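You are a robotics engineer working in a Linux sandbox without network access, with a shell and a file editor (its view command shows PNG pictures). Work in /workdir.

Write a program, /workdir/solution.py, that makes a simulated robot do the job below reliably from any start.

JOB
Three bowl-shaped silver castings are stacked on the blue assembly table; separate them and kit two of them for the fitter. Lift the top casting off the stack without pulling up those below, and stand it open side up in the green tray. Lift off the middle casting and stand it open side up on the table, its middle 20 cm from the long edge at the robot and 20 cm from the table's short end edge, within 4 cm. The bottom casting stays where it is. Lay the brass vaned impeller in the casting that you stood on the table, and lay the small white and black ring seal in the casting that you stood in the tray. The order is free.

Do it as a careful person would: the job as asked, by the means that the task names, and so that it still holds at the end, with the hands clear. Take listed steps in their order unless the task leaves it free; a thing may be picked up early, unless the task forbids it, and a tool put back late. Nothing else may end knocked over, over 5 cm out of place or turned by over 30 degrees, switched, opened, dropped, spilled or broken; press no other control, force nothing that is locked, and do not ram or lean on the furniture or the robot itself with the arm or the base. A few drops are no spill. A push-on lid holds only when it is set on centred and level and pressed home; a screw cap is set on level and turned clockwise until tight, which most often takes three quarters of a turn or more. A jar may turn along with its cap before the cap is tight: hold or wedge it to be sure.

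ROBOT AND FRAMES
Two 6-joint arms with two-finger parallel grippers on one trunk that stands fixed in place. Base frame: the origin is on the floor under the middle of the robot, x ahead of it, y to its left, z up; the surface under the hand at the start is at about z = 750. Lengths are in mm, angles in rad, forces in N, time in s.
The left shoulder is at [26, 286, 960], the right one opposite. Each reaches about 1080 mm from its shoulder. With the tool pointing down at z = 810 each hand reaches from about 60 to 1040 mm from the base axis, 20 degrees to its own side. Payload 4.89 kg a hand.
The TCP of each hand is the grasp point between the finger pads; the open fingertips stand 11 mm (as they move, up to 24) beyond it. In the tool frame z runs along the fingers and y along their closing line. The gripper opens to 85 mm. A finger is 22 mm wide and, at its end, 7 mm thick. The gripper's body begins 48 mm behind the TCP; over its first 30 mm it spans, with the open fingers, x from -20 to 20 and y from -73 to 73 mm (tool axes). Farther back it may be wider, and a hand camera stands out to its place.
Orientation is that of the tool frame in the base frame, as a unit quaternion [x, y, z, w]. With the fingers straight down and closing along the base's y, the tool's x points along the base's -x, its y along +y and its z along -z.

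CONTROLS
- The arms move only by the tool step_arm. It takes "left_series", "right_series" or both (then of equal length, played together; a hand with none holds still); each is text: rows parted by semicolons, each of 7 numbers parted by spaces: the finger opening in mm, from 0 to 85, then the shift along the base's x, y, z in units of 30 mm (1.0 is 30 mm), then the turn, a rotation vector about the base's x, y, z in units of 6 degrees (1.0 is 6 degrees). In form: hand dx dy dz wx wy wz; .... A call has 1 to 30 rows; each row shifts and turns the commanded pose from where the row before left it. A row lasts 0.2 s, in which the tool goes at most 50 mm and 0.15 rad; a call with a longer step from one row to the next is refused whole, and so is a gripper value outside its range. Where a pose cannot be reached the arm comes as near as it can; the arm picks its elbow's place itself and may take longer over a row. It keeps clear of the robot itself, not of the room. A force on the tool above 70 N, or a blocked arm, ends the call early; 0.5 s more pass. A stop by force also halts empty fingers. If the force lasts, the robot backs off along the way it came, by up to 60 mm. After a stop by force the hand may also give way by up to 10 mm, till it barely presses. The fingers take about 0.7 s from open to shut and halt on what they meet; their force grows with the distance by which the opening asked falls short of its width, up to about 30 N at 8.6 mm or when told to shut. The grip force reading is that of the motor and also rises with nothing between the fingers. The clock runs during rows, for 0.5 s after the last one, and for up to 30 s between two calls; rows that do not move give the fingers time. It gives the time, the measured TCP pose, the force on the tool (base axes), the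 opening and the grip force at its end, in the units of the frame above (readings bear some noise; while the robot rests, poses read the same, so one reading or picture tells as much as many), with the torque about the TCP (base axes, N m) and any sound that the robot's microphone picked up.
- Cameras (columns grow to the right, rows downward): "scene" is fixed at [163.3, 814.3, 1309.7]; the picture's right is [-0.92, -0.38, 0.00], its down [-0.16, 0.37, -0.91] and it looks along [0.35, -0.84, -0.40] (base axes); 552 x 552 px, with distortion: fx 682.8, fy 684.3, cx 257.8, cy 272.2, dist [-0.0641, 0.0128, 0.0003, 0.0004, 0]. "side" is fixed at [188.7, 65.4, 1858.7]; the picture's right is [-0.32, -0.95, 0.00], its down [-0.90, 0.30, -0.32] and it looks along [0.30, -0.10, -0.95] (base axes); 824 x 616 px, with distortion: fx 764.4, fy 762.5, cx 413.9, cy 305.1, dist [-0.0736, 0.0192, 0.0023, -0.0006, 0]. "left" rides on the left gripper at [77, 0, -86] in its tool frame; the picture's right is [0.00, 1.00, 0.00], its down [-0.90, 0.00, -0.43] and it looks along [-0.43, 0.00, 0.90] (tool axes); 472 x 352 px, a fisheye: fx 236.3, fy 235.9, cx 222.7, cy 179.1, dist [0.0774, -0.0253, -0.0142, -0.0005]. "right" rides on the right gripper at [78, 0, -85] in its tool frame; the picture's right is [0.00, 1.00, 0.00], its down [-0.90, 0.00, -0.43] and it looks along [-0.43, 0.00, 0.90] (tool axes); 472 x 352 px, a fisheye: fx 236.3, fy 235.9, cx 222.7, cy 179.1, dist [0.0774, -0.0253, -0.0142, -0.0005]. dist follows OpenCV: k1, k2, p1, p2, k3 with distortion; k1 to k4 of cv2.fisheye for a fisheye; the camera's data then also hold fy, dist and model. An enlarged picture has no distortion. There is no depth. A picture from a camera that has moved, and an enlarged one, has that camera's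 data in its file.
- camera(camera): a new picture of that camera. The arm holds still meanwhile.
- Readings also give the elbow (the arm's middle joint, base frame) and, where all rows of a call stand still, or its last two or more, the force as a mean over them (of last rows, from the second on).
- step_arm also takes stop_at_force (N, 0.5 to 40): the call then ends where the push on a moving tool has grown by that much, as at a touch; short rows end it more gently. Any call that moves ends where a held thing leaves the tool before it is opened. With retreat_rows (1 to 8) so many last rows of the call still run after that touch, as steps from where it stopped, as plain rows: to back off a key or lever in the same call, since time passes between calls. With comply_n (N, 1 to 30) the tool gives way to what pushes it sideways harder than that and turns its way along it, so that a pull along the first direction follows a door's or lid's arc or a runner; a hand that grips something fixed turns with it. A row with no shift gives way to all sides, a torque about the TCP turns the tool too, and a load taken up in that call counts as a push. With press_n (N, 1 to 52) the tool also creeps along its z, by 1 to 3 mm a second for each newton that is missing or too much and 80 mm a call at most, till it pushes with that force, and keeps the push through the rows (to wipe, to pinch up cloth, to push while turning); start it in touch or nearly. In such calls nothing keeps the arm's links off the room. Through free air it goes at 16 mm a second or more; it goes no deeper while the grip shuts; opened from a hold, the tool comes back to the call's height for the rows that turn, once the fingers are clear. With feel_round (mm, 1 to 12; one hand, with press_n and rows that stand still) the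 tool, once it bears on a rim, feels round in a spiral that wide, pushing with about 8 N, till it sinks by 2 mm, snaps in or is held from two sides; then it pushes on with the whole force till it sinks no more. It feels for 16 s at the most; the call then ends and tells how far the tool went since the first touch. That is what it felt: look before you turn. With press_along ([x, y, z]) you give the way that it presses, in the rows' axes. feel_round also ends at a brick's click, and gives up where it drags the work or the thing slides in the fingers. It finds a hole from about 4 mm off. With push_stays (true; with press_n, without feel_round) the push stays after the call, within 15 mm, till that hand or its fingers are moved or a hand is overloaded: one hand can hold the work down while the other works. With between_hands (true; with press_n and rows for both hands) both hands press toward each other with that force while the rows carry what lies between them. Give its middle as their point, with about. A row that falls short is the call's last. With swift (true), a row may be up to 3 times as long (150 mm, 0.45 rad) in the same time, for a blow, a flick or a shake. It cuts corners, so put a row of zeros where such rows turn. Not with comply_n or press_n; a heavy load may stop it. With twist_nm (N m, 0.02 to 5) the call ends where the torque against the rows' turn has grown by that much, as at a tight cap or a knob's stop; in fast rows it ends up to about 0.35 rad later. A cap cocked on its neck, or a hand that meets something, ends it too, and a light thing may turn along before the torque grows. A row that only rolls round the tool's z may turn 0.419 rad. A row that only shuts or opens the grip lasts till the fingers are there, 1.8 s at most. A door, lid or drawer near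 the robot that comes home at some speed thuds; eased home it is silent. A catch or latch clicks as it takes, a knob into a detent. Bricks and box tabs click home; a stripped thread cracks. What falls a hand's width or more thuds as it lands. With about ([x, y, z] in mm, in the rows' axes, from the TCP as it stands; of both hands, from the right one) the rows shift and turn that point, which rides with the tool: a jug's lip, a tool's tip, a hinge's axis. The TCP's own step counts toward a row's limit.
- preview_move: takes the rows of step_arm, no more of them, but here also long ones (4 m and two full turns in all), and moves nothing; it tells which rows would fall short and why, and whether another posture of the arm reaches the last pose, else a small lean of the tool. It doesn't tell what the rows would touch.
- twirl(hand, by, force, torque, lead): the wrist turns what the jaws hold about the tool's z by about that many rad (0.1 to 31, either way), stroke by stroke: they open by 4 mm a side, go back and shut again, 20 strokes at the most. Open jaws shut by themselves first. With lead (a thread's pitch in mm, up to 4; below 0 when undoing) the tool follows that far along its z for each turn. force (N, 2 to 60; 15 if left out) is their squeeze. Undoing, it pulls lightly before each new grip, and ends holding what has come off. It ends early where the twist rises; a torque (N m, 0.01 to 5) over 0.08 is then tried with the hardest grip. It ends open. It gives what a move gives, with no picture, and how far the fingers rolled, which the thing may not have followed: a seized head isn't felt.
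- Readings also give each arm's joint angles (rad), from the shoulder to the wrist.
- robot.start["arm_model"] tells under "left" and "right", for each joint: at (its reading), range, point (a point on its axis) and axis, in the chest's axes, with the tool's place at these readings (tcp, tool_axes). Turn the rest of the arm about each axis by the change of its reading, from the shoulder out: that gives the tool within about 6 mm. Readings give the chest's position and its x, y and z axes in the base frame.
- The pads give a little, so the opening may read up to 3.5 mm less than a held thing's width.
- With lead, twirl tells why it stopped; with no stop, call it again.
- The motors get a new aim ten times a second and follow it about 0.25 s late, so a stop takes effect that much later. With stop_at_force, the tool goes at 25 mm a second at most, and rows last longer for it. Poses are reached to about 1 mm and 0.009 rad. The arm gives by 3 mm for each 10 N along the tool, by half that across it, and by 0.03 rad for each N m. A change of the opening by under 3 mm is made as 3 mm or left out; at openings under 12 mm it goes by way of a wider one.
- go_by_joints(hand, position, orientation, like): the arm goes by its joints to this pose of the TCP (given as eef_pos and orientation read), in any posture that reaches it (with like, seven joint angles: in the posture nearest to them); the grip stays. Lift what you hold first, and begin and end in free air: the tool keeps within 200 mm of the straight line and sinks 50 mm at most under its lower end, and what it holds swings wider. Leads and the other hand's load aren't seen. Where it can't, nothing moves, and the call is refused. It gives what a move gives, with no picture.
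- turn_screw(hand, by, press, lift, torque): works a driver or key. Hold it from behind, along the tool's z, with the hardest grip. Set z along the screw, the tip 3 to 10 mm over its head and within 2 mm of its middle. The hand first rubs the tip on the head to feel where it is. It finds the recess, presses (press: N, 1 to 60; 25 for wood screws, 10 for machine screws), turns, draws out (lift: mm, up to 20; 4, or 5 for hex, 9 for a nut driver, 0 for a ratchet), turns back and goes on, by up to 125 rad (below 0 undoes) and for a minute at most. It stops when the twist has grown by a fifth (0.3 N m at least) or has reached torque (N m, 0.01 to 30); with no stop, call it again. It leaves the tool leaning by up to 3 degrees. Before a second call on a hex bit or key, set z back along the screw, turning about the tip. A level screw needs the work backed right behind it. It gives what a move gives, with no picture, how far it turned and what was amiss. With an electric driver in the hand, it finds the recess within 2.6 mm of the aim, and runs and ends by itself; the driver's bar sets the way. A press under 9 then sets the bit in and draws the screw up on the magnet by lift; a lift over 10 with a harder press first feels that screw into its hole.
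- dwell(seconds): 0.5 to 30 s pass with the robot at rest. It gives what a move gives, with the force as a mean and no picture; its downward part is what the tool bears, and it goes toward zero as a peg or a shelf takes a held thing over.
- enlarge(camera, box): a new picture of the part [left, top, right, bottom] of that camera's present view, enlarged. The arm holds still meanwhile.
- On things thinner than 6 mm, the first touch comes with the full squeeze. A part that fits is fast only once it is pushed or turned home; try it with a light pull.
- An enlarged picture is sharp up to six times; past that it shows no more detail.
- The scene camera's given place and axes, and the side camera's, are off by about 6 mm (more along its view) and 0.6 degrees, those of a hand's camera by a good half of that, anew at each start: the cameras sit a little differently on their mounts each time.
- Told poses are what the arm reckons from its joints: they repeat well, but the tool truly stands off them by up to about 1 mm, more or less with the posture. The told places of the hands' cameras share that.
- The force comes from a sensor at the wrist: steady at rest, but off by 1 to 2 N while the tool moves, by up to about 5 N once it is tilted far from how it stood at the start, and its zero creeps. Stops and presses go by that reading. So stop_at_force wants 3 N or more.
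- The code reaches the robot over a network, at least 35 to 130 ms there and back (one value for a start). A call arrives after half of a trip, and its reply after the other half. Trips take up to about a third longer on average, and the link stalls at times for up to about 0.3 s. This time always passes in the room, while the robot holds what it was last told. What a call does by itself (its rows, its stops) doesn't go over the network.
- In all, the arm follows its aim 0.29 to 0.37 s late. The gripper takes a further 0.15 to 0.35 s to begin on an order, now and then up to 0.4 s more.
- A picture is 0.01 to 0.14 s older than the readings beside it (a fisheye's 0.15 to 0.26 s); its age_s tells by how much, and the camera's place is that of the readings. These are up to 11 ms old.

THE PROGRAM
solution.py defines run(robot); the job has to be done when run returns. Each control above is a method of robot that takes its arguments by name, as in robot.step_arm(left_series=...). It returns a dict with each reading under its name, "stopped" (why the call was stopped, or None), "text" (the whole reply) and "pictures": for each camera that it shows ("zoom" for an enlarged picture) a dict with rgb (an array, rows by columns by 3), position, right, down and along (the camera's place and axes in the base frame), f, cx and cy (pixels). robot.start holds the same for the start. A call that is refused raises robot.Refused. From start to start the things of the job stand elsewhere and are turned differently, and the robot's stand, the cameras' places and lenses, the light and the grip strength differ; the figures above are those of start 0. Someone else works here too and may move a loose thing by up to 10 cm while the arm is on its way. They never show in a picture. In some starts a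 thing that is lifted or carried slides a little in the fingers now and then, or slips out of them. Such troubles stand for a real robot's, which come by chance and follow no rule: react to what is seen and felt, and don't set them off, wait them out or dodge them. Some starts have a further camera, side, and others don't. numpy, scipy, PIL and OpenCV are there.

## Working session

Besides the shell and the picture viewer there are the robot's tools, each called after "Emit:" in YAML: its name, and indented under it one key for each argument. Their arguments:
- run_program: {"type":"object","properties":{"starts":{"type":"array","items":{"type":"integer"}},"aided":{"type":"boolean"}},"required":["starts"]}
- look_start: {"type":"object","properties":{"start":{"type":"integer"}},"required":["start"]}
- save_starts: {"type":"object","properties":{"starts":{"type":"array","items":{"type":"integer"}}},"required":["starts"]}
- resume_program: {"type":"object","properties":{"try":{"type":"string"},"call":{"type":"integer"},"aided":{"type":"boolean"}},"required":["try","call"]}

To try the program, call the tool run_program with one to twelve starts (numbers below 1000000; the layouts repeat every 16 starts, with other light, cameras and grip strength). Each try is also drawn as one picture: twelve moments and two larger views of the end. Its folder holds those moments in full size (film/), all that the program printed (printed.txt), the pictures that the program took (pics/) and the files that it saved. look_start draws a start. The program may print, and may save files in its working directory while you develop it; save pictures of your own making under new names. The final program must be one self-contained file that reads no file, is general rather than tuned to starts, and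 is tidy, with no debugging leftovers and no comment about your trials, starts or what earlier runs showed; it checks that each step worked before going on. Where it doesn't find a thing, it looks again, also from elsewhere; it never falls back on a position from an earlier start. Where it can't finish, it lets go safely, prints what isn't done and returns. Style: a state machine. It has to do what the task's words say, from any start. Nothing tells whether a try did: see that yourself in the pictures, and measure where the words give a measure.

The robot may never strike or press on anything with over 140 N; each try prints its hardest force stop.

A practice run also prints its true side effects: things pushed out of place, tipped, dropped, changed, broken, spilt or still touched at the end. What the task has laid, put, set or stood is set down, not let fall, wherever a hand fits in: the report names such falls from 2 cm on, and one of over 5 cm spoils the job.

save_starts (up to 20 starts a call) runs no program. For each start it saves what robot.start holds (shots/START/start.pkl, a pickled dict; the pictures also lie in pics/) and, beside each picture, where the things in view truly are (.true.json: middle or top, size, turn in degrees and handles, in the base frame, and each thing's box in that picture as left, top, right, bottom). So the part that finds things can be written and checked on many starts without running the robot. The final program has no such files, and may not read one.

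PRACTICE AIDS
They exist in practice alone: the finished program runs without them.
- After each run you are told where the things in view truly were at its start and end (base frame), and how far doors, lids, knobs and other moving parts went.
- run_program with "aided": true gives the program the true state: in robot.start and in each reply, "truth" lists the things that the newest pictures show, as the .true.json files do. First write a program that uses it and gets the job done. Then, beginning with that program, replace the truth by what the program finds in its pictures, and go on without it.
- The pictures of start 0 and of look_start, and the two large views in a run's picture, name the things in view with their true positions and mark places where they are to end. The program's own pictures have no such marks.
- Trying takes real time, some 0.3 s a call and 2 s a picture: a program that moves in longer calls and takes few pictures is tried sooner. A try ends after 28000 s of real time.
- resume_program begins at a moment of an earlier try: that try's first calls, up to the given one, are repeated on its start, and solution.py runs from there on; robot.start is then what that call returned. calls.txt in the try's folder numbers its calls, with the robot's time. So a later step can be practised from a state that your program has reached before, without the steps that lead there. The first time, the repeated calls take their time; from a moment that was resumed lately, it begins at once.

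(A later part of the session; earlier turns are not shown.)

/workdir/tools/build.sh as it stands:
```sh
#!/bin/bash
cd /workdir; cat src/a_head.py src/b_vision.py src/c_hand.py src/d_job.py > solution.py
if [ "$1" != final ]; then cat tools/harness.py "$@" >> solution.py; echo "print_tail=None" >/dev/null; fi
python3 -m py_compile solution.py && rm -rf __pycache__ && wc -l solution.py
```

```bash
cd /workdir && cat src/d_job.py
```

```text
# ----------------------------------------------------------------------------------- state machine

class State(Enum):
    SURVEY = auto()
    CHOOSE = auto()
    FIND_CASTING = auto()
    GRIP_CASTING = auto()
    CARRY_CASTING = auto()
    STAND_CASTING = auto()
    CHECK_CASTING = auto()
    FIND_PART = auto()
    GRIP_PART = auto()
    CARRY_PART = auto()
    LAY_PART = auto()
    CHECK_PART = auto()
    RECOVER = auto()
    INSPECT = auto()
    FINISH = auto()
    END = auto()


@dataclass
class Task:
    """One thing to be moved. With aside, its next trip only goes to a free place on the table.
    A thing that fell is taken up and set down properly even if it fell into its place."""
    thing: str
    hand: Hand
    words: str
    casting: str
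    done: bool = False
    aside: bool = False
    fell: bool = False
    setbacks: int = 0

    @property
    def open(self):
        return not self.done and self.setbacks <= MOST_SETBACKS


class Job:
    def __init__(self, robot):
        self.robot = robot
        self.hands = left, right = Hand(robot, "left"), Hand(robot, "right")
        self.tasks = {task.thing: task for task in (
            Task("top", left, "stand the top casting in the tray", "top"),
            Task("middle", right, "stand the middle casting on its spot", "middle"),
            Task("impeller", right, "lay the impeller in the casting on the table", "middle"),
            Task("seal", left, "lay the seal in the casting in the tray", "top"))}
        self.parts = {"impeller": Part(30.0, 15.5, 80.0, find_impellers, find_impellers_inside),
                      "seal": Part(13.0, 18.0, 50.0, find_seals, find_seals_inside)}
        self.castings = {}
        self.corner = self.table_yaw = self.tray = None
        self.task = self.tasks["top"]
        self.lost = {"table", "tray", "top", "impeller", "seal"}
        self.grip_pose = self.place = None
        self.inspections = 0

    def run(self):
        state, steps = State.SURVEY, 0
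        while state is not State.END:
            steps += 1
            if steps == MOST_STEPS:
                state = State.FINISH
            try:
                state = getattr(self, state.name.lower())()
            except (Setback, self.robot.Refused) as trouble:
                print(f"{state.name} ({self.task.thing}): {trouble}")
                self.task.setbacks += 1
                state = State.END if state is State.FINISH else State.RECOVER
        for task in self.tasks.values():
            print(f"{'done' if task.done else 'NOT DONE'}: {task.words}")

    # ---- what is known of the table

    @property
    def hand(self):
        return self.task.hand

    def on_table(self, ahead, aside):
        return self.corner + ahead * heading(self.table_yaw) + aside * heading(self.table_yaw + np.pi / 2)

    @property
    def spot(self):
        return self.on_table(SPOT_FROM_EDGES, SPOT_FROM_EDGES)

    def over_table(self, point):
        if self.corner is None:
            return False
        offset = point - self.corner
        inside = min(offset @ heading(self.table_yaw), offset @ heading(self.table_yaw + np.pi / 2)) > 0
        return inside and np.all(point[:2] > WORK_LOW[:2]) and np.all(point[:2] < WORK_HIGH[:2])

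    def ground(self, point):
        return TABLE_Z + (TRAY_FLOOR if self.tray and self.tray.room(point) > 0 else 0)

    def support(self, point):
        """The height of what a part at this place would lie on."""
        floors = [rim.floor[2] for rim in self.castings.values() if flat_distance(point, rim.centre) < RIM_INNER]
        return max(floors, default=self.ground(point))

    def obstacles(self, without=None):
        """Points on all the known things. A casting that is only guessed at counts as taller."""
        clouds = [np.zeros((0, 3))] + ([self.tray.outline()] if self.tray else [])
        for name, rim in self.castings.items():
            if name != without:
                clouds += [rim.outline()] + ([] if rim.score else [rim.outline() + 20 * UP])
        clouds += [part.outline() for name, part in self.parts.items() if name != without and part.foot is not None]
        return np.vstack(clouds)

    def free_place(self, radius):
        """The nearest place on the table with room for a thing of this radius and a hand."""
        cloud = np.vstack([self.obstacles(self.task.thing), self.spot + RIM_OUTER * hoop(UP, 36), self.spot])
        places = [self.on_table(ahead, aside) for ahead in np.arange(radius + 50, 480, 15)
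                  for aside in np.arange(radius + 50, 600, 15)]
        places = [p for p in places if self.support(p) == TABLE_Z and (not self.tray or self.tray.room(p) < 0)]
        return max(places, key=lambda p: min(np.linalg.norm((cloud - p)[:, :2], axis=1).min(), radius + 50)
                   - 0.03 * flat_distance(p, self.hand.position))

    def note_casting(self, name, rim):
        """Keeps a casting's pose and, while it is on the stack, guesses at those below it."""
        if self.stands_level(rim):
            rim = Rim(at_height(rim.centre, self.ground(rim.centre) + CASTING_HEIGHT), UP, rim.score)
        self.castings[name] = rim
        self.lost.discard(name)
        below = STACK[STACK.index(name) + 1:]
        for depth, other in enumerate(below):
            if other not in self.castings or (not self.castings[other].score and self.on_stack(rim)):
                self.castings[other] = Rim(rim.base - depth * CASTING_HEIGHT * UP, UP)

    def on_stack(self, rim):
        return rim.lowest > TABLE_Z + 35 and flat_distance(rim.centre, self.castings["bottom"].centre) < RIM_OUTER

    def is_another(self, name, rim):
        return any(flat_distance(rim.centre, other.centre) < RIM_OUTER and abs(rim.centre[2] - other.centre[2]) < 28
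                   for key, other in self.castings.items() if key != name)

    def stands_level(self, rim):
        return rim.tilt < np.radians(7) and abs(rim.base[2] - self.ground(rim.centre)) < 8

    def stands_right(self, name):
        rim = self.castings[name]
        if name == "top":
            return self.stands_level(rim) and self.tray.room(rim.centre) > BODY_RADIUS - 10
        return self.stands_level(rim) and flat_distance(rim.centre, self.spot) < 22

    # ---- moving and looking

    def go(self, position, frame, hand=None):
        (hand or self.hand).travel(position, frame, self.obstacles())

    def park(self, hand):
        if np.linalg.norm(hand.position - PARKING[hand.side]) > 10:
            self.go(PARKING[hand.side], FINGERS_DOWN, hand)

    def make_way(self, hand):
        for other in self.hands:
            if other is not hand:
                self.park(other)

    def stance(self, point):
        """The tool's frame for work over a point. Far out on its own side the left hand leans
        inward, so that its wrist keeps off what stands beyond the tray."""
        if self.hand.side == "left" and point[1] > 100:
            return tool_frame(-np.pi / 2, [0, np.sin(WRIST_LEAN), -np.cos(WRIST_LEAN)])
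        return FINGERS_DOWN

    def look_at(self, point, frame, distance, sidestep=0.0):
        camera = point - frame @ (SIGHT_IN_TOOL * distance + [0, sidestep, 0])
        self.go(camera - frame @ CAMERA_IN_TOOL, frame)
        return self.hand.look()

    def locate_casting(self, name):
        """Measures a casting in two close pictures, and gives the pictures."""
        guess = self.castings[name]
        for _ in range(2):
            frame = self.stance(guess.centre) if guess.tilt < 0.25 else tool_frame(0, -guess.axis - 0.3 * UP)
            views = [self.look_at(guess.centre, frame, 260)]
            rims = self.rims_near(name, views, guess, [115, 115, 60])
            if not rims or rims[0].score < 0.45:
                break
            guess = rims[0]
            if flat_distance(guess.centre, self.castings[name].centre) > 45:
                self.castings[name] = guess
                views = [self.look_at(guess.centre, frame, 260)]
            views.append(self.look_at(guess.centre, frame, 215, 45 * np.sign(frame[1, 1] + frame[0, 1])))
            rims = self.rims_near(name, views, guess, [20, 20, 25])
            if rims and rims[0].score > CLEAR_RIM:
                self.note_casting(name, rims[0])
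                return views
        self.lost.add(name)
        raise Setback(f"the {name} casting is not where it was")

    def rims_near(self, name, views, guess, span):
        rims = find_rims(views, guess.centre - span, guess.centre + span, max(STEEP, guess.tilt + 0.2))
        return [rim for rim in rims if not self.is_another(name, rim)]

    def parts_in(self, name, view):
        """Sightings of a part in a view: on the table, in the tray or in a casting; the likeliest first."""
        part = self.parts[name]
        found = [(at_height(foot, self.support(foot)), score) for foot, score in part.find(view, TABLE_Z)
                 if self.over_table(foot) and self.support(foot) <= TABLE_Z + TRAY_FLOOR]
        for rim in self.castings.values():
            if rim.score and np.linalg.norm(rim.centre - view.origin) < 520:
                seen = track_rim(view, rim, reach=8.0)
                if seen.score > CLEAR_RIM:
                    found += part.find_inside(view, seen)
        return [foot for foot, _ in sorted(found, key=lambda f: -f[1])]

    def part_near(self, name, view, point, reach):
        return next((foot for foot in self.parts_in(name, view) if flat_distance(foot, point) < reach), None)

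    def check_hold(self):
        if not self.hand.holding:
            raise Setback("it is no longer in the fingers")

    # ---- states: finding things and choosing the next step

    def survey(self):
        """Looks from one lookout after the other until nothing is missing."""
        views = []
        for count, (side, x, y) in enumerate(LOOKOUTS):
            hand = next(hand for hand in self.hands if hand.side == side)
            self.make_way(hand)
            hand.set_opening(WIDE_OPEN)
            self.go(np.array([x, y, LOOKOUT_Z]), FINGERS_DOWN, hand)
            views.append(hand.look())
            if count:
                self.spot_things(views)
            if count and not self.lost:
                return State.CHOOSE
        self.spot_things(self.fixed_views())
        for name in sorted(self.lost):
            print(f"not found: {name}")
        return State.CHOOSE

    def fixed_views(self):
        return [View(self.robot.camera(camera=name)["pictures"][name])
                for name in ("scene", "side") if name in self.robot.start["pictures"]]

    def rims_on_table(self, views):
        """Yields the castings in the newest two views. Once the stack is known, one may have fallen off it."""
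        low = at_height(WORK_LOW, TABLE_Z + CASTING_HEIGHT * (1 if self.castings else 2) - 5)
        least = CLEAR_RIM if self.castings or len(views) < 4 else 0.5
        yield from (rim for rim in find_rims(views[-2:], low, WORK_HIGH) if rim.score > least and self.over_table(rim.centre))
        for view in views[-2:] if self.castings else []:
            yield from (rim for rim in find_rims([view], low, WORK_HIGH, ON_ITS_SIDE)
                        if rim.score > 0.8 and rim.tilt > STEEP and self.over_table(rim.centre))

    def spot_things(self, views):
        if "table" in self.lost and (found := find_table_corner(views)):
            self.corner, self.table_yaw = found
            self.lost.remove("table")
        if "tray" in self.lost and (found := find_tray(views)):
            self.tray = found
            self.lost.remove("tray")
        for name in self.lost & set(STACK):
            if rim := next((rim for rim in self.rims_on_table(views) if not self.is_another(name, rim)), None):
                self.note_casting(name, rim)
        for name in self.lost & set(self.parts):
            for view in reversed(views):
                if feet := self.parts_in(name, view):
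                    self.parts[name].foot = feet[0]
                    self.lost.remove(name)
                    break

    def can_start(self, task):
        """Nothing is carried about while it is not known where a casting lies."""
        if not task.open or self.lost & {task.thing, "table", "top", "middle"}:
            return False
        if task.thing == "middle":
            return not self.on_stack(self.castings["top"])
        return "tray" not in self.lost if task.thing == "top" else self.tasks[task.casting].done

    def choose(self):
        task = next((task for task in self.tasks.values() if self.can_start(task)), None)
        if task is None:
            return State.INSPECT if self.inspections < 2 else State.FINISH
        if task.thing in STACK:
            for name, part in self.parts.items():
                if self.tasks[name].open and name not in self.lost and self.in_the_way(part, task.thing):
                    task = self.tasks[name]
                    task.aside = True
                    break
        self.task = task
        self.make_way(task.hand)
        return State.FIND_CASTING if task.thing in STACK else State.FIND_PART

    def in_the_way(self, part, casting):
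        if part.foot[2] > TABLE_Z + TRAY_FLOOR:
            return False
        if casting == "top":
            return self.tray.room(part.foot) > 0
        return flat_distance(part.foot, self.spot) < BODY_RADIUS + part.radius + 10

    # ---- states: a casting

    def find_casting(self):
        self.hand.set_opening(WIDE_OPEN)
        self.hand.wary |= self.castings[self.task.thing].tilt > STEEP
        self.locate_casting(self.task.thing)
        self.task.done = self.stands_right(self.task.thing) and not self.task.fell
        self.task.fell = False
        return State.CHOOSE if self.task.done else State.GRIP_CASTING

    def plan_rim_grip(self, rim):
        """Grips the wall deeply, if it can at the rim's high side. The fingers slant in under the flange
        at the angle at which the casting hangs in them, so that shutting them does not twist it."""
        cloud = self.obstacles(self.task.thing)
        options = []
        for outward in hoop(rim.axis, 72):
            z_axis = -(np.cos(GRIP_SLANT) * rim.axis + np.sin(GRIP_SLANT) * outward)
            y_axis = np.sin(GRIP_SLANT) * rim.axis - np.cos(GRIP_SLANT) * outward
            position = rim.centre + GRIP_RADIUS * outward - GRIP_DEPTH * rim.axis
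            for sign in (1, -1):
                frame = np.column_stack([np.cross(sign * y_axis, z_axis), sign * y_axis, z_axis])
                if abs(yaw_of(frame)) < YAW_LIMIT:
                    room = self.hand.clearance(position, frame, cloud, WALL_OPENING)
                    merit = min(room, 10) + 30 * outward[2] + 2 * outward @ HAND_SIDE - 0.3 * abs(yaw_of(frame))
                    options.append((merit - 100 * (room < 2), position, frame))
        merit, position, frame = max(options, key=lambda option: option[0])
        if merit < -50:
            raise Setback("there is no room for the fingers at the rim")
< truncated lines 323-330 >
...:, 2], frame)
        seen = track_rim(hand.look(), rim)
        if seen.score < CLEAR_RIM or np.linalg.norm(seen.centre - rim.centre) > 6:
            raise Setback("the casting has moved")
        if hand.feel(position, force=5.0, stride=3.5):
            raise Setback("the fingers met something on the way down")
        empty = hand.upward_force()
        hand.set_opening(0)
        if not WALL_GAP[0] < hand.gap < WALL_GAP[1]:
            raise Setback(f"the fingers shut to {hand.gap:.0f} mm, which is not the wall")
        hand.shift(22 * UP, stride=5)
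        weight = empty - hand.upward_force()
        if weight > 1.75 * CASTING_WEIGHT:
            hand.feel(position)
            raise Setback(f"it weighs {weight:.1f} N, so the one below is coming along")
        hand.load = self.castings.pop(name).seen_from(position, frame)
        return State.CARRY_CASTING

    @property
    def held_casting(self):
        return self.hand.load.moved(self.hand.position, self.hand.frame)

    def measure_held_casting(self, view):
        """Sees how the casting hangs in the fingers by now; tells whether the picture showed that."""
        hand = self.hand
        for slide, most in (0, [15, 20, 10]), (10, [40, 40, 0]), (30, [40, 40, 0]):
            pivot = hand.position + slide * hand.frame[:, 2]
            swings = Rotation.from_rotvec(np.radians(lattice(np.negative(most), most, 5.0)) @ hand.frame.T)
            seen = track_rim(view, hand.load.moved(pivot, hand.frame), pivot, swings, 12.0)
            if seen.score > CLEAR_RIM:
                hand.load = seen.seen_from(hand.position, hand.frame)
                return True
        return False

    def plan_stand(self, places):
        """The place, and the hand's pose, at which the held casting stands level with most room."""
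        hand, cloud = self.hand, self.obstacles()
        level = swing(hand.frame @ hand.load.axis, UP).as_matrix() @ hand.frame
        options = []
        for yaw in np.arange(-YAW_LIMIT, YAW_LIMIT, np.radians(10)):
            frame = Rotation.from_rotvec(UP * (yaw - yaw_of(level))).as_matrix() @ level
            side = unit(at_height(-frame @ hand.load.base, 0))
            for place in places:
                position = place - frame @ hand.load.base
                room = hand.clearance(position, frame, cloud, RELEASE_OPENING)
                merit = min(room, 14) + 6 * side @ HAND_SIDE + 0.05 * place @ HAND_SIDE
                options.append((merit - 2 * abs(yaw - yaw_of(level)), place, position, frame))
        return max(options, key=lambda option: option[0])[1:]

    def standing_places(self):
        if self.task.aside:
            return [self.free_place(RIM_OUTER)]
        if self.task.thing == "middle":
            return [self.spot]
        return [self.tray.point(along, across) + TRAY_FLOOR * UP for along in (-28, 0, 28) for across in (-8, 0, 8)]

    def carry_casting(self):
        """Brings the casting, level, to just over its place, and sees that the place is still right.
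        One that has slid down to the fingertips is put down where it is."""
        hand = self.hand
        to_tray = self.task.thing == "top" and not self.task.aside
        hover = (TRAY_HEIGHT + 24 if to_tray else 42) * UP
        places = self.standing_places()
        for trip, tolerance in enumerate(np.radians([0, 2.5, 2.5, 5, 15])):
            if trip:
                self.place, position, frame = self.plan_stand(places)
                self.go(position + hover, frame)
                places = [self.place]
            self.check_hold()
            view = hand.look()
            self.measure_held_casting(view)
            held = self.held_casting
            if (held.centre - hand.position - tip_reach(hand.gap) * hand.frame[:, 2]) @ held.axis < LEAST_BITE:
                self.put_down()
                return State.CHECK_CASTING
            if trip and to_tray:
                self.check_tray(view)
            if trip and to_tray and self.tray.room(self.place) < BODY_RADIUS + 12:
                places = self.standing_places()
            elif held.tilt < tolerance and flat_distance(held.base, self.place) < 90 * tolerance:
                return State.STAND_CASTING
        raise Setback("the casting does not hang level over its place")

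    def check_tray(self, view):
        tray = find_tray([view]) or find_tray([view] + self.fixed_views())
        if tray is None:
            raise Setback("the tray is not in sight")
        self.tray = tray

    def stand_casting(self):
        """Lowers the casting until its place bears it. One that has slid in the fingers touches early."""
        hand = self.hand
        landing = hand.position - (self.held_casting.lowest - self.place[2]) * UP
        deepest = at_height(landing, self.place[2] + tip_reach(hand.gap) + 7)
        hanging = hand.upward_force()
        if not hand.feel(landing + 10 * UP, stride=4.0):
            hand.feel(deepest, stride=2.0)
        self.check_hold()
        if hand.position[2] > landing[2] + 8:
            if self.measure_held_casting(hand.look()) and self.held_casting.lowest > self.place[2] + 8:
                hand.shift(25 * UP, stride=8)
                raise Setback("the casting met something above its place")
        if hand.position[2] > landing[2] + 8 or self.held_casting.tilt > np.radians(4):
            hand.feel(deepest, force=7.0, stride=2.0)
        while hand.upward_force() - hanging < 0.7 * CASTING_WEIGHT and hand.position[2] > deepest[2] + 1:
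            hand.shift(-1.5 * UP)
        self.castings[self.task.thing] = Rim(self.place + CASTING_HEIGHT * UP, UP, 1.0)
        self.let_go(RELEASE_OPENING, 72)
        return State.CHECK_CASTING

    def let_go(self, opening, retreat):
        hand = self.hand
        hand.load = None
        hand.set_opening(opening)
        hand.shift(-retreat * hand.frame[:, 2], stride=12)

    def check_casting(self):
        name = self.task.thing
        self.hand.set_opening(WIDE_OPEN)
        views = self.locate_casting(name)
        if self.task.aside:
            self.task.aside = False
            self.lost |= {"tray"} | {part for part in self.parts if not self.tasks[part].done}
            return State.SURVEY
        if name == "top":
            self.tray = find_tray(views) or self.tray
        if not self.stands_right(name):
            raise Setback("the casting does not stand as it should")
        self.task.done = True
        if name == "middle" and not self.castings["bottom"].score:
            self.locate_casting("bottom")
        return State.CHOOSE

    # ---- states: a part

    def plan_part_grip(self, part):
        """The grip that leaves the most room round the fingers. Only where there is none does it take
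        the part higher up, off its middle or leaning."""
        cloud = self.obstacles(self.task.thing)
        cloud = cloud[np.linalg.norm(cloud - part.foot, axis=1) < 200]
        yaws = np.arange(-YAW_LIMIT, YAW_LIMIT, np.radians(5))
        openings = (part.opening, 2 * part.radius + 7)
        for leans, offsets, heights in ([0], [0], [2.7]), ([0], [-8, -4, 0, 4, 8], [10]), ([-0.5, -0.25, 0.25, 0.5], [0, -6, 6], [4]):
            options = []
            for lean, offset, height, yaw, opening in product(leans, offsets, heights, yaws, openings):
                frame = tool_frame(yaw) @ Rotation.from_euler("y", lean).as_matrix()
                hold = np.array([offset, 0, tip_reach(2 * part.radius) + height])
                position = part.grip_point(part.foot, frame, hold)
                room = min(self.hand.clearance(position - back * frame[:, 2], frame, cloud, width)
                           for back, width in ((0, opening), (0, 2 * part.radius), (30, opening)))
                merit = min(room, 18) + 0.2 * opening - abs(yaw - yaw_of(self.hand.frame)) - 10 * abs(lean) - abs(offset) / 3
                if room > 0.7:
                    options.append((merit, frame, opening, hold))
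            if options:
                return max(options, key=lambda option: option[0])[1:]
        raise Setback("there is no room for the fingers round the part")

    def find_part(self):
        task = self.task
        part = self.parts[task.thing]
        self.hand.set_opening(WIDE_OPEN)
        foot = self.part_near(task.thing, self.look_at(part.foot, self.stance(part.foot), 260), part.foot, 150)
        if foot is None:
            self.lost.add(task.thing)
            raise Setback(f"the {task.thing} is not where it was")
        part.foot = foot
        in_place = not (task.aside or task.fell) and flat_distance(foot, self.castings[task.casting].centre) < RIM_INNER
        task.fell = False
        return State.CHECK_PART if in_place else State.GRIP_PART

    def grip_part(self):
        hand, name = self.hand, self.task.thing
        part = self.parts[name]
        for _ in range(3):
            frame, opening, part.hold = self.plan_part_grip(part)
            hand.set_opening(opening)
            self.go(part.grip_point(part.foot, frame) - 60 * frame[:, 2], frame)
            foot = self.part_near(name, hand.look(), part.foot, 120)
            if foot is None:
                raise Setback(f"the {name} is not under the hand")
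            moved, part.foot = flat_distance(foot, part.foot), foot
            if moved < 8:
                break
        else:
            raise Setback(f"the {name} does not keep still")
        position = part.grip_point(part.foot, frame)
        hand.glide([(position - 55 * frame[:, 2], frame)])
        if hand.feel(position, force=5.0, stride=3.5) and hand.position[2] > position[2] + 2:
            raise Setback("the fingers met something on the way down")
        hand.set_opening(part.squeeze)
        if not part.squeeze + 4 < hand.gap < 2 * part.radius + 7:
            raise Setback(f"the fingers shut to {hand.gap:.0f} mm, which is not the {name}")
        way_out = self.way_out(part)
        hand.load, part.foot = part, None
        self.task.aside |= frame[2, 2] > -0.99
        hand.shift(way_out - 25 * frame[:, 2], stride=8)
        return State.CARRY_PART

    def way_out(self, part):
        """The sideways step that takes a part out from under a flange, or off a wall, as it is lifted."""
        offsets = (part.foot - self.obstacles(self.task.thing)) * [1, 1, 0]
        near = offsets[np.linalg.norm(offsets, axis=1) < part.radius + 4]
        return 12 * unit(near.sum(0))

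    def carry_part(self):
        """Brings the part to just over its casting, and sees that the casting is still under it."""
        hand, task = self.hand, self.task
        part = self.parts[task.thing]
        if task.aside:
            self.hover_part(part, self.free_place(part.radius), hand.frame)
            return State.LAY_PART
        for _ in range(3):
            rim = self.castings[task.casting]
            frame = self.stance(rim.centre)
            self.hover_part(part, rim.floor + at_height(45 * frame[:, 2], 0), frame)
            seen = track_rim(hand.look(), rim)
            if seen.score > CLEAR_RIM and flat_distance(seen.centre, rim.centre) < 6:
                return State.LAY_PART
            self.locate_casting(task.casting)
        raise Setback("the casting does not keep still")

    def hover_part(self, part, place, frame):
        self.place = place
        self.go(part.grip_point(place, frame) + (CASTING_DEPTH + 28) * UP, frame)
        self.check_hold()

    def lay_part(self):
        hand, part = self.hand, self.parts[self.task.thing]
        landing = part.grip_point(self.place, hand.frame)
        touched = hand.feel(landing + 16 * UP, stride=4.5) or hand.feel(landing - 5 * UP, force=3.5, stride=1.5)
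        self.check_hold()
        if touched and hand.position[2] > landing[2] + 17:
            hand.shift(25 * UP, stride=8)
            raise Setback("the hand met something above the place")
        part.foot = self.place
        hand.load = None
        hand.set_opening(hand.gap + 9)
        hand.shift((CASTING_DEPTH + 25) * UP, stride=12)
        return State.CHECK_PART

    def check_part(self):
        if self.task.aside:
            self.task.aside = False
            return State.CHOOSE
        self.check_kit(self.task)
        return State.CHOOSE

    def check_kit(self, task):
        """Sees whether a casting still stands right and whether its part lies in it."""
        self.hand.set_opening(WIDE_OPEN)
        views = self.locate_casting(task.casting)
        if task.casting == "top":
            self.tray = find_tray(views) or self.tray
        self.tasks[task.casting].done = self.stands_right(task.casting)
        centre = self.castings[task.casting].centre
        feet = [foot for view in views if (foot := self.part_near(task.thing, view, centre, RIM_INNER)) is not None]
        task.done = bool(feet)
        if not feet:
            self.lost.add(task.thing)
            raise Setback(f"the {task.thing} is not in the casting")
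        self.parts[task.thing].foot = feet[0]

    # ---- states: trouble and the end

    def recover(self):
        """Goes on with what is still in the hand, or else lets go, backs off and looks again."""
        hand, task = self.hand, self.task
        hand.settle()
        if hand.holding and task.setbacks <= MOST_SETBACKS + 2:
            task.aside = task.aside or task.setbacks % 2 == 0 or not task.open
            return State.CARRY_CASTING if isinstance(hand.load, Rim) else State.CARRY_PART
        if hand.load:
            self.lost.add(task.thing)
            task.fell = True
            self.put_down()
        if hand.gap > hand.opening + 4:
            hand.set_opening(hand.gap + 16)
        if hand.clearance(hand.position, hand.frame, self.obstacles()) < TRAVEL_MARGIN:
            hand.shift(-60 * hand.frame[:, 2], stride=12)
        task.aside = False
        return State.SURVEY if self.lost & {task.thing, task.casting} else State.CHOOSE

    def put_down(self):
        """Lowers what may still be in the hand onto what is under it, and lets go."""
        hand = self.hand
        if hand.holding:
            hand.feel(at_height(hand.position, TABLE_Z), force=7.0)
            if isinstance(hand.load, Rim):
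                self.castings[self.task.thing] = self.held_casting
            self.let_go(hand.gap + 20, 72)
        hand.load = None

    def inspect(self):
        """A last look at each kit that was made before the other."""
        self.inspections += 1
        for task in [self.tasks[name] for name in self.parts if self.tasks[name].done and self.tasks[name] is not self.task]:
            self.task = task
            self.make_way(task.hand)
            self.check_kit(task)
        return State.CHOOSE if any(map(self.can_start, self.tasks.values())) else State.FINISH

    def finish(self):
        self.put_down()
        for hand in sorted(self.hands, key=lambda hand: hand is not self.hand):
            self.park(hand)
        return State.END


def run(robot):
    Job(robot).run()
```

```bash
cd /workdir && sed -n 318,335p src/d_job.py && cat tools/harness.py && cat tools/lv.py && ls runs | tail -30
```

```text
                    merit = min(room, 10) + 30 * outward[2] + 2 * outward @ HAND_SIDE - 0.3 * abs(yaw_of(frame))
                    options.append((merit - 100 * (room < 2), position, frame))
        merit, position, frame = max(options, key=lambda option: option[0])
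        if merit < -50:
            raise Setback("there is no room for the fingers at the rim")
        return position, frame

    def grip_casting(self):
        hand, name = self.hand, self.task.thing
        rim = self.castings[name]
        position, frame = self.plan_rim_grip(rim)
        hand.set_opening(WALL_OPENING)
        self.go(position - 78 * frame[:, 2], frame)
        seen = track_rim(hand.look(), rim)
        if seen.score < CLEAR_RIM or np.linalg.norm(seen.centre - rim.centre) > 6:
            raise Setback("the casting has moved")
        if hand.feel(position, force=5.0, stride=3.5):
            raise Setback("the fingers met something on the way down")


# ---- development harness (logging only)
import time as _time, pickle as _pickle
np.set_printoptions(precision=1, suppress=True, linewidth=200)
_plain_run = run
_real_print = print
def _log(*a):
    with open('log.txt', 'a') as f: _real_print(*a, file=f)
def print(*a):
    _real_print(*a); _log('!!!', *a)
class _Spy:
    def __init__(s, robot):
        s._r = robot; s.start = robot.start; s.Refused = robot.Refused; s.truth = robot.start.get('truth', []); s.n = 0; s.t = 0
    def step_arm(s, **k):
        r = s._r.step_arm(**k); s.n += 1; s.t = r['time']
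        h = 'left' if 'left_series' in k else 'right'
        _log('      #%d t%.1f %s' % (s.n, r['time'], h[0]), np.array(r[h + '_eef_pos']), 'F', r[h + '_contact_force'], 'gap', r[h + '_finger_gap'], k.get('stop_at_force', ''), (r['stopped'] or '')[:90])
        return r
    def camera(s, **k):
        r = s._r.camera(**k); s.n += 1
        if 'truth' in r:
            s.truth = r['truth']
            _log('      #%d cam' % s.n, k['camera'], ' '.join('%s:%d,%d,%d/%d' % (t['name'][:3], *t['centre'], t['tilt']) for t in s.truth if 'centre' in t and t['name'][:6] in ('volute', 'brass ', 'shaft ', 'finish')))
        return r
def run(robot):
    spy = _Spy(robot); g = globals()
    def err(name, p):
        c = [np.array(t['centre']) for t in spy.truth if t['name'] == name and 'centre' in t]
        return min((p - x for x in c), key=np.linalg.norm) if c else None
    def rim_s(r): return '%s tilt %.1f score %.2f err %s' % (r.centre, np.degrees(r.tilt), r.score, err('volute casting', r.centre - 31 * r.axis))
    depth = [0]
    def wrap(name, show):
        f = g[name]
        def w(*a, **k):
            depth[0] += 1; t = _time.process_time(); r = f(*a, **k); depth[0] -= 1
            if not depth[0]: _log('    %s(%d) %.1fs:' % (name, len(a[0]) if isinstance(a[0], list) else 1, _time.process_time() - t), show(r))
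            return r
        g[name] = w
    wrap('find_rims', lambda r: [rim_s(x) for x in r[:3]]); wrap('refine_rim', rim_s); wrap('track_rim', rim_s); wrap('find_camera_error', str); wrap('find_seals_inside', lambda r: [(p, err('shaft seal', p + 9 * UP)) for p, q in r])
    wrap('find_tray', lambda r: r and (r.centre, round(np.degrees(r.yaw)), err('finished tray', r.centre + 20 * UP)))
    wrap('find_table_corner', str)
    wrap('find_seals', lambda r: [(p, round(q, 2), err('shaft seal', p + 9 * UP)) for p, q in r[:3]])
    wrap('find_impellers', lambda r: [(p, round(q, 2), err('brass impeller', p + 8 * UP)) for p, q in r[:3]])
    init = View.__init__
    def vinit(self, picture, tool=None):
        init(self, picture, tool); _pickle.dump((picture, tool, spy.truth), open('view_%03d.pkl' % spy.n, 'wb'))
    View.__init__ = vinit
    for st in State:
        if st is not State.END:
            def mk(f, n):
                def w(self):
                    _log('  >', n, self.task.thing, 't%.0f' % spy.t); return f(self)
                return w
            setattr(Job, st.name.lower(), mk(getattr(Job, st.name.lower()), st.name))
    _plain_run(spy)
import sys,pickle,time,glob; sys.path.insert(0,'/workdir')
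exec(''.join(open(f'/workdir/src/{n}.py').read() for n in ('a_head','b_vision','c_hand','d_job')))
from tools.mont import mont
np.set_printoptions(precision=1,suppress=True,linewidth=200)
def load(run,n):
    p,tool,truth=pickle.load(open(f'/workdir/runs/{run}/view_{n:03d}.pkl','rb')); v=View(p,tool); v.tool=tool; v.truth=truth; v.raw=p; return v
def pic(v,k=1,mask=True):
    im=np.asarray(v.raw['rgb'])[:,:,::-1].astype(np.uint8).copy()
    if mask: im[~v.clear]=im[~v.clear]//2+np.array([60,0,60],np.uint8)
    return cv2.resize(im,None,fx=k,fy=k,interpolation=cv2.INTER_CUBIC)
def dots(im,px,col,k=1):
    for u in np.asarray(px).reshape(-1,2):
        if np.all(np.abs(u)<5000): cv2.circle(im,(int((u[0]+.5)*k),int((u[1]+.5)*k)),max(int(k)-1,0),col,-1)
def drawrim(im,v,rim,col,k=1): dots(im,v.project(rim_circles(rim.centre,rim.axis,72)),col,k)
012_start13
012_start14
012_start16
012_start18
012_start2
012_start20
012_start4
012_start5
012_start8
012_start9
013_start0
013_start11
013_start13
013_start14
013_start16
013_start18
013_start2
013_start20
013_start4
013_start5
013_start8
013_start9
014_start0
014_start13
014_start2
014_start20
014_start4
014_start5
014_start8
014_start9
```

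```bash
cd /workdir && tools/build.sh
```

```text
1420 solution.py
```

Emit:
run_program:
  starts: [66,67,70,76,77,79,65,71,72,74,78,75]
  aided: true

```text
start 66: the program ran to its end; ended at 265 s after 134 calls; force stops 0; side effects: none; picture: runs/015_start66/film.png
truly, at the start (base frame, mm): volute casting middle [517.0, -45.0, 897.0], turned -96.0 degrees; finished tray top [739.0, 153.0, 754.0], turned 79.0 degrees; volute casting middle [522.0, -54.0, 841.0], turned -90.0 degrees; brass impeller middle [365.0, 93.0, 758.0], turned 78.0 degrees; shaft seal middle [341.0, -11.0, 759.0], turned -90.0 degrees; cable hank middle [815.0, 336.0, 1135.0], turned -90.0 degrees; volute casting middle [520.0, -50.0, 781.0], turned -90.0 degrees; finished tray middle [739.0, 153.0, 770.0], turned 79.0 degrees; cable hank middle [815.0, 461.0, 1155.0], turned -90.0 degrees; submersible pump middle [427.0, 489.0, 904.0], turned -84.0 degrees
truly, at the end (base frame, mm): volute casting middle [728.0, 151.0, 785.0], turned -119.0 degrees; finished tray top [739.0, 153.0, 754.0], turned 79.0 degrees; volute casting middle [501.0, -269.0, 781.0], turned -120.0 degrees; line end top [550.0, -100.0, 750.0], turned -90.0 degrees; brass impeller middle [499.0, -269.0, 766.0], turned 74.0 degrees; shaft seal middle [728.0, 165.0, 771.0], turned 180.0 degrees; submersible pump middle [427.0, 489.0, 904.0], turned -84.0 degrees; submersible pump middle [429.0, 583.0, 890.0], turned -94.0 degrees; cable hank middle [815.0, 336.0, 1135.0], turned -90.0 degrees; cable hank middle [815.0, 461.0, 1155.0], turned -90.0 degrees; submersible pump middle [633.0, 532.0, 921.0], turned -96.0 degrees
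CARRY_PART (impeller): stopped in row 7 (right hand): the held thing left the tool; the commanded pose is now the measured one
done: stand the top casting in the tray
done: stand the middle casting on its spot
done: lay the impeller in the casting on the table
done: lay the seal in the casting in the tray

start 67: the program ran to its end; ended at 230 s after 114 calls; force stops 0; side effects: none; picture: runs/015_start67/film.png
truly, at the start (base frame, mm): volute casting middle [567.0, -45.0, 897.0], turned -96.0 degrees; finished tray top [759.0, 299.0, 754.0], turned -108.0 degrees; volute casting middle [572.0, -54.0, 841.0], turned -90.0 degrees; brass impeller middle [436.0, -126.0, 758.0], turned 51.0 degrees; shaft seal middle [418.0, -48.0, 759.0], turned 67.0 degrees
truly, at the end (base frame, mm): volute casting middle [743.0, 274.0, 785.0], turned -84.0 degrees; finished tray top [759.0, 299.0, 754.0], turned -108.0 degrees; volute casting middle [552.0, -270.0, 781.0], turned -118.0 degrees; line end top [600.0, -100.0, 750.0], turned -90.0 degrees; brass impeller middle [548.0, -271.0, 766.0], turned 74.0 degrees; shaft seal middle [742.0, 288.0, 771.0], turned -23.0 degrees; submersible pump middle [477.0, 489.0, 904.0], turned -84.0 degrees; submersible pump middle [479.0, 583.0, 890.0], turned -94.0 degrees
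done: stand the top casting in the tray
done: stand the middle casting on its spot
done: lay the impeller in the casting on the table
done: lay the seal in the casting in the tray

start 70: the program ran to its end; ended at 263 s after 127 calls; force stops 0; side effects: none; picture: runs/015_start70/film.png
truly, at the start (base frame, mm): volute casting middle [567.0, 5.0, 897.0], turned -96.0 degrees; finished tray top [734.0, 303.0, 754.0], turned 127.0 degrees; volute casting middle [572.0, -4.0, 841.0], turned -90.0 degrees; line end top [600.0, -50.0, 750.0], turned -90.0 degrees; brass impeller middle [406.0, -204.0, 758.0], turned -158.0 degrees; shaft seal middle [490.0, 216.0, 759.0], turned -23.0 degrees; volute casting middle [570.0, 0.0, 781.0], turned -90.0 degrees; cable hank middle [865.0, 386.0, 1135.0], turned -90.0 degrees; submersible pump middle [477.0, 539.0, 904.0], turned -84.0 degrees; finished tray middle [734.0, 303.0, 770.0], turned 127.0 degrees
truly, at the end (base frame, mm): volute casting middle [760.0, 287.0, 785.0], turned -128.0 degrees; finished tray top [734.0, 303.0, 754.0], turned 127.0 degrees; volute casting middle [549.0, -220.0, 781.0], turned -120.0 degrees; line end top [600.0, -50.0, 750.0], turned -90.0 degrees; brass impeller middle [547.0, -220.0, 766.0], turned -159.0 degrees; shaft seal middle [760.0, 300.0, 771.0], turned -114.0 degrees; submersible pump middle [477.0, 539.0, 904.0], turned -84.0 degrees; submersible pump middle [479.0, 633.0, 890.0], turned -94.0 degrees
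GRIP_PART (seal): the fingers shut to 0 mm, which is not the seal
done: stand the top casting in the tray
done: stand the middle casting on its spot
done: lay the impeller in the casting on the table
done: lay the seal in the casting in the tray

start 76: the program ran to its end; ended at 233 s after 116 calls; force stops 0; side effects: none; picture: runs/015_start76/film.png
truly, at the start (base frame, mm): volute casting middle [567.0, 55.0, 897.0], turned -96.0 degrees; finished tray top [628.0, 379.0, 754.0], turned -12.0 degrees; volute casting middle [572.0, 46.0, 841.0], turned -90.0 degrees; line end top [600.0, 0.0, 750.0], turned -90.0 degrees; brass impeller middle [411.0, 12.0, 758.0], turned -26.0 degrees; shaft seal middle [444.0, -81.0, 759.0], turned 86.0 degrees; cable hank middle [865.0, 436.0, 1135.0], turned -90.0 degrees; cable hank middle [865.0, 561.0, 1155.0], turned -90.0 degrees; finished tray middle [628.0, 379.0, 770.0], turned -12.0 degrees; submersible pump middle [477.0, 589.0, 904.0], turned -84.0 degrees
truly, at the end (base frame, mm): volute casting middle [603.0, 392.0, 785.0], turned -89.0 degrees; finished tray top [628.0, 379.0, 754.0], turned -12.0 degrees; volute casting middle [553.0, -170.0, 781.0], turned -120.0 degrees; line end top [600.0, 0.0, 750.0], turned -90.0 degrees; brass impeller middle [551.0, -170.0, 766.0], turned -19.0 degrees; shaft seal middle [603.0, 406.0, 771.0], turned -12.0 degrees; submersible pump middle [477.0, 589.0, 904.0], turned -84.0 degrees
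done: stand the top casting in the tray
done: stand the middle casting on its spot
done: lay the impeller in the casting on the table
done: lay the seal in the casting in the tray

start 77: the program ran to its end; ended at 240 s after 127 calls; force stops 0; side effects: none; picture: runs/015_start77/film.png
truly, at the start (base frame, mm): volute casting middle [567.0, -45.0, 897.0], turned -96.0 degrees; finished tray top [769.0, 205.0, 754.0], turned -165.0 degrees; volute casting middle [572.0, -54.0, 841.0], turned -90.0 degrees; line end top [600.0, -100.0, 750.0], turned -90.0 degrees; brass impeller middle [425.0, -317.0, 758.0], turned 95.0 degrees; shaft seal middle [410.0, -11.0, 759.0], turned -170.0 degrees; cable hank middle [865.0, 336.0, 1135.0], turned -90.0 degrees; volute casting middle [570.0, -50.0, 781.0], turned -90.0 degrees; finished tray middle [769.0, 205.0, 770.0], turned -165.0 degrees; submersible pump middle [477.0, 489.0, 904.0], turned -84.0 degrees; cable hank middle [865.0, 461.0, 1155.0], turned -90.0 degrees
truly, at the end (base frame, mm): volute casting middle [740.0, 205.0, 785.0], turned -137.0 degrees; finished tray top [769.0, 205.0, 754.0], turned -165.0 degrees; volute casting middle [550.0, -270.0, 781.0], turned -117.0 degrees; line end top [600.0, -100.0, 750.0], turned -90.0 degrees; brass impeller middle [548.0, -270.0, 766.0], turned 100.0 degrees; shaft seal middle [739.0, 219.0, 771.0], turned 112.0 degrees; submersible pump middle [477.0, 489.0, 904.0], turned -84.0 degrees; submersible pump middle [479.0, 583.0, 890.0], turned -94.0 degrees
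GRIP_PART (impeller): the fingers shut to 46 mm, which is not the impeller
done: stand the top casting in the tray
done: stand the middle casting on its spot
done: lay the impeller in the casting on the table
done: lay the seal in the casting in the tray

start 79: the program ran to its end; ended at 224 s after 114 calls; force stops 0; side effects: none; picture: runs/015_start79/film.png
truly, at the start (base frame, mm): volute casting middle [517.0, 5.0, 897.0], turned -96.0 degrees; finished tray top [684.0, 328.0, 754.0], turned -84.0 degrees; volute casting middle [522.0, -4.0, 841.0], turned -90.0 degrees; brass impeller middle [363.0, -264.0, 758.0], turned -167.0 degrees; shaft seal middle [517.0, 129.0, 759.0], turned 156.0 degrees; cable hank middle [815.0, 386.0, 1135.0], turned -90.0 degrees; volute casting middle [520.0, 0.0, 781.0], turned -90.0 degrees; finished tray middle [684.0, 328.0, 770.0], turned -84.0 degrees; cable hank middle [815.0, 511.0, 1155.0], turned -90.0 degrees; submersible pump middle [427.0, 539.0, 904.0], turned -84.0 degrees
truly, at the end (base frame, mm): volute casting middle [676.0, 328.0, 785.0], turned -114.0 degrees; finished tray top [684.0, 328.0, 754.0], turned -84.0 degrees; volute casting middle [500.0, -222.0, 781.0], turned -118.0 degrees; line end top [550.0, -50.0, 750.0], turned -90.0 degrees; brass impeller middle [498.0, -223.0, 766.0], turned -165.0 degrees; shaft seal middle [677.0, 342.0, 771.0], turned 157.0 degrees; submersible pump middle [427.0, 539.0, 904.0], turned -84.0 degrees; submersible pump middle [429.0, 633.0, 890.0], turned -94.0 degrees; cable hank middle [815.0, 386.0, 1135.0], turned -90.0 degrees; cable hank middle [815.0, 511.0, 1155.0], turned -90.0 degrees
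done: stand the top casting in the tray
done: stand the middle casting on its spot
done: lay the impeller in the casting on the table
done: lay the seal in the casting in the tray

start 65: the program ran to its end; ended at 236 s after 116 calls; force stops 0; side effects: none; picture: runs/015_start65/film.png
truly, at the start (base frame, mm): volute casting middle [467.0, 5.0, 897.0], turned -96.0 degrees; finished tray top [584.0, 284.0, 754.0], turned 83.0 degrees; volute casting middle [472.0, -4.0, 841.0], turned -90.0 degrees; brass impeller middle [293.0, 4.0, 758.0], turned 47.0 degrees; shaft seal middle [364.0, 83.0, 759.0], turned -17.0 degrees; cable hank middle [765.0, 386.0, 1135.0], turned -90.0 degrees; cable hank middle [765.0, 511.0, 1155.0], turned -90.0 degrees; finished tray middle [584.0, 284.0, 770.0], turned 83.0 degrees; cable hank middle [995.0, 350.0, 1135.0], turned -90.0 degrees; cable hank middle [765.0, 636.0, 1175.0], turned -90.0 degrees; submersible pump middle [583.0, 582.0, 921.0], turned -96.0 degrees; volute casting middle [470.0, 0.0, 781.0], turned -90.0 degrees
truly, at the end (base frame, mm): volute casting middle [571.0, 252.0, 785.0], turned -76.0 degrees; finished tray top [584.0, 284.0, 754.0], turned 83.0 degrees; volute casting middle [449.0, -221.0, 781.0], turned -118.0 degrees; line end top [500.0, -50.0, 750.0], turned -90.0 degrees; brass impeller middle [450.0, -222.0, 766.0], turned 44.0 degrees; shaft seal middle [570.0, 263.0, 771.0], turned -104.0 degrees; submersible pump middle [377.0, 539.0, 904.0], turned -84.0 degrees; cable hank middle [765.0, 386.0, 1135.0], turned -90.0 degrees; cable hank middle [765.0, 511.0, 1155.0], turned -90.0 degrees; submersible pump middle [379.0, 633.0, 890.0], turned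 -94.0 degrees; submersible pump middle [583.0, 582.0, 921.0], turned -96.0 degrees
done: stand the top casting in the tray
done: stand the middle casting on its spot
done: lay the impeller in the casting on the table
done: lay the seal in the casting in the tray

start 71: the program ran to its end; ended at 260 s after 138 calls; force stops 0; side effects: none; picture: runs/015_start71/film.png
truly, at the start (base frame, mm): volute casting middle [517.0, 5.0, 897.0], turned -96.0 degrees; finished tray top [573.0, 300.0, 754.0], turned 21.0 degrees; volute casting middle [522.0, -4.0, 841.0], turned -90.0 degrees; brass impeller middle [352.0, 8.0, 758.0], turned 95.0 degrees; shaft seal middle [415.0, -48.0, 759.0], turned -172.0 degrees; cable hank middle [815.0, 386.0, 1135.0], turned -90.0 degrees; finished tray middle [573.0, 300.0, 770.0], turned 21.0 degrees; cable hank middle [815.0, 511.0, 1155.0], turned -90.0 degrees; volute casting middle [520.0, 0.0, 781.0], turned -90.0 degrees
truly, at the end (base frame, mm): volute casting middle [544.0, 297.0, 785.0], turned -135.0 degrees; finished tray top [573.0, 300.0, 754.0], turned 21.0 degrees; volute casting middle [504.0, -215.0, 781.0], turned -120.0 degrees; line end top [550.0, -50.0, 750.0], turned -90.0 degrees; brass impeller middle [501.0, -215.0, 766.0], turned 97.0 degrees; shaft seal middle [542.0, 310.0, 771.0], turned 88.0 degrees; submersible pump middle [427.0, 539.0, 904.0], turned -84.0 degrees; submersible pump middle [429.0, 633.0, 890.0], turned -94.0 degrees; cable hank middle [815.0, 386.0, 1135.0], turned -90.0 degrees; cable hank middle [815.0, 511.0, 1155.0], turned -90.0 degrees
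GRIP_PART (impeller): stopped in row 7 (right hand): the held thing left the tool; the commanded pose is now the measured one
done: stand the top casting in the tray
done: stand the middle casting on its spot
done: lay the impeller in the casting on the table
done: lay the seal in the casting in the tray

start 72: the program ran to its end; ended at 225 s after 116 calls; force stops 0; side effects: none; picture: runs/015_start72/film.png
truly, at the start (base frame, mm): volute casting middle [517.0, 5.0, 897.0], turned -96.0 degrees; finished tray top [695.0, 356.0, 754.0], turned 26.0 degrees; volute casting middle [522.0, -4.0, 841.0], turned -90.0 degrees; line end top [550.0, -50.0, 750.0], turned -90.0 degrees; brass impeller middle [374.0, -226.0, 758.0], turned 168.0 degrees; shaft seal middle [397.0, 39.0, 759.0], turned -89.0 degrees; cable hank middle [815.0, 386.0, 1135.0], turned -90.0 degrees; cable hank middle [815.0, 511.0, 1155.0], turned -90.0 degrees; cable hank middle [815.0, 636.0, 1175.0], turned -90.0 degrees; finished tray middle [695.0, 356.0, 770.0], turned 26.0 degrees; submersible pump middle [633.0, 582.0, 921.0], turned -96.0 degrees; submersible pump middle [427.0, 539.0, 904.0], turned -84.0 degrees; volute casting middle [520.0, 0.0, 781.0], turned -90.0 degrees; cable hank middle [1045.0, 350.0, 1135.0], turned -90.0 degrees
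truly, at the end (base frame, mm): volute casting middle [666.0, 349.0, 785.0], turned -125.0 degrees; finished tray top [695.0, 356.0, 754.0], turned 26.0 degrees; volute casting middle [501.0, -217.0, 781.0], turned -120.0 degrees; line end top [550.0, -50.0, 750.0], turned -90.0 degrees; brass impeller middle [499.0, -218.0, 766.0], turned 166.0 degrees; shaft seal middle [665.0, 362.0, 771.0], turned -178.0 degrees; submersible pump middle [427.0, 539.0, 904.0], turned -84.0 degrees; submersible pump middle [429.0, 633.0, 890.0], turned -94.0 degrees; cable hank middle [815.0, 386.0, 1135.0], turned -90.0 degrees; cable hank middle [815.0, 511.0, 1155.0], turned -90.0 degrees
done: stand the top casting in the tray
done: stand the middle casting on its spot
done: lay the impeller in the casting on the table
done: lay the seal in the casting in the tray

start 74: the program ran to its end; ended at 300 s after 151 calls; force stops 0; side effects: none; picture: runs/015_start74/film.png
truly, at the start (base frame, mm): volute casting middle [467.0, -45.0, 897.0], turned -96.0 degrees; finished tray top [512.0, 241.0, 754.0], turned 169.0 degrees; volute casting middle [472.0, -54.0, 841.0], turned -90.0 degrees; brass impeller middle [330.0, 51.0, 758.0], turned -34.0 degrees; shaft seal middle [327.0, 121.0, 759.0], turned 179.0 degrees; cable hank middle [765.0, 336.0, 1135.0], turned -90.0 degrees; cable hank middle [765.0, 461.0, 1155.0], turned -90.0 degrees; volute casting middle [470.0, -50.0, 781.0], turned -90.0 degrees; finished tray middle [512.0, 241.0, 770.0], turned 169.0 degrees
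truly, at the end (base frame, mm): volute casting middle [491.0, 257.0, 785.0], turned -87.0 degrees; finished tray top [512.0, 241.0, 754.0], turned 169.0 degrees; volute casting middle [447.0, -268.0, 781.0], turned -117.0 degrees; line end top [500.0, -100.0, 750.0], turned -90.0 degrees; brass impeller middle [444.0, -269.0, 766.0], turned 7.0 degrees; shaft seal middle [490.0, 271.0, 771.0], turned 179.0 degrees; submersible pump middle [377.0, 489.0, 904.0], turned -84.0 degrees; cable hank middle [765.0, 336.0, 1135.0], turned -90.0 degrees; cable hank middle [765.0, 461.0, 1155.0], turned -90.0 degrees; submersible pump middle [379.0, 583.0, 890.0], turned -94.0 degrees; submersible pump middle [583.0, 532.0, 921.0], turned -96.0 degrees
GRIP_PART (impeller): stopped in row 7 (right hand): the held thing left the tool; the commanded pose is now the measured one
CARRY_PART (impeller): stopped in row 4 (right hand): the held thing left the tool; the commanded pose is now the measured one
done: stand the top casting in the tray
done: stand the middle casting on its spot
done: lay the impeller in the casting on the table
done: lay the seal in the casting in the tray

start 78: the program ran to its end; ended at 223 s after 114 calls; force stops 0; side effects: none; picture: runs/015_start78/film.png
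truly, at the start (base frame, mm): volute casting middle [517.0, 5.0, 897.0], turned -96.0 degrees; finished tray top [619.0, 244.0, 754.0], turned 15.0 degrees; volute casting middle [522.0, -4.0, 841.0], turned -90.0 degrees; line end top [550.0, -50.0, 750.0], turned -90.0 degrees; brass impeller middle [352.0, -156.0, 758.0], turned -7.0 degrees; shaft seal middle [363.0, 220.0, 759.0], turned 129.0 degrees; cable hank middle [815.0, 386.0, 1135.0], turned -90.0 degrees; finished tray middle [619.0, 244.0, 770.0], turned 15.0 degrees; volute casting middle [520.0, 0.0, 781.0], turned -90.0 degrees
truly, at the end (base frame, mm): volute casting middle [592.0, 233.0, 785.0], turned -144.0 degrees; finished tray top [619.0, 244.0, 754.0], turned 15.0 degrees; volute casting middle [497.0, -219.0, 781.0], turned -118.0 degrees; line end top [550.0, -50.0, 750.0], turned -90.0 degrees; brass impeller middle [494.0, -219.0, 766.0], turned -9.0 degrees; shaft seal middle [594.0, 246.0, 771.0], turned 128.0 degrees; submersible pump middle [427.0, 539.0, 904.0], turned -84.0 degrees; submersible pump middle [429.0, 633.0, 890.0], turned -94.0 degrees; cable hank middle [815.0, 386.0, 1135.0], turned -90.0 degrees; cable hank middle [815.0, 511.0, 1155.0], turned -90.0 degrees
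done: stand the top casting in the tray
done: stand the middle casting on its spot
done: lay the impeller in the casting on the table
done: lay the seal in the casting in the tray

start 75: the program ran to its end; ended at 225 s after 118 calls; force stops 0; side effects: none; picture: runs/015_start75/film.png
truly, at the start (base frame, mm): volute casting middle [567.0, 5.0, 897.0], turned -96.0 degrees; finished tray top [740.0, 196.0, 754.0], turned -4.0 degrees; volute casting middle [572.0, -4.0, 841.0], turned -90.0 degrees; line end top [600.0, -50.0, 750.0], turned -90.0 degrees; brass impeller middle [415.0, -219.0, 758.0], turned 24.0 degrees; shaft seal middle [391.0, 162.0, 759.0], turned -106.0 degrees; cable hank middle [865.0, 386.0, 1135.0], turned -90.0 degrees; volute casting middle [570.0, 0.0, 781.0], turned -90.0 degrees
truly, at the end (base frame, mm): volute casting middle [707.0, 205.0, 785.0], turned -155.0 degrees; finished tray top [740.0, 196.0, 754.0], turned -4.0 degrees; volute casting middle [550.0, -213.0, 781.0], turned -120.0 degrees; line end top [600.0, -50.0, 750.0], turned -90.0 degrees; brass impeller middle [548.0, -213.0, 766.0], turned 35.0 degrees; shaft seal middle [706.0, 219.0, 771.0], turned -109.0 degrees; submersible pump middle [477.0, 539.0, 904.0], turned -84.0 degrees; submersible pump middle [479.0, 633.0, 890.0], turned -94.0 degrees
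done: stand the top casting in the tray
done: stand the middle casting on its spot
done: lay the impeller in the casting on the table
done: lay the seal in the casting in the tray
```

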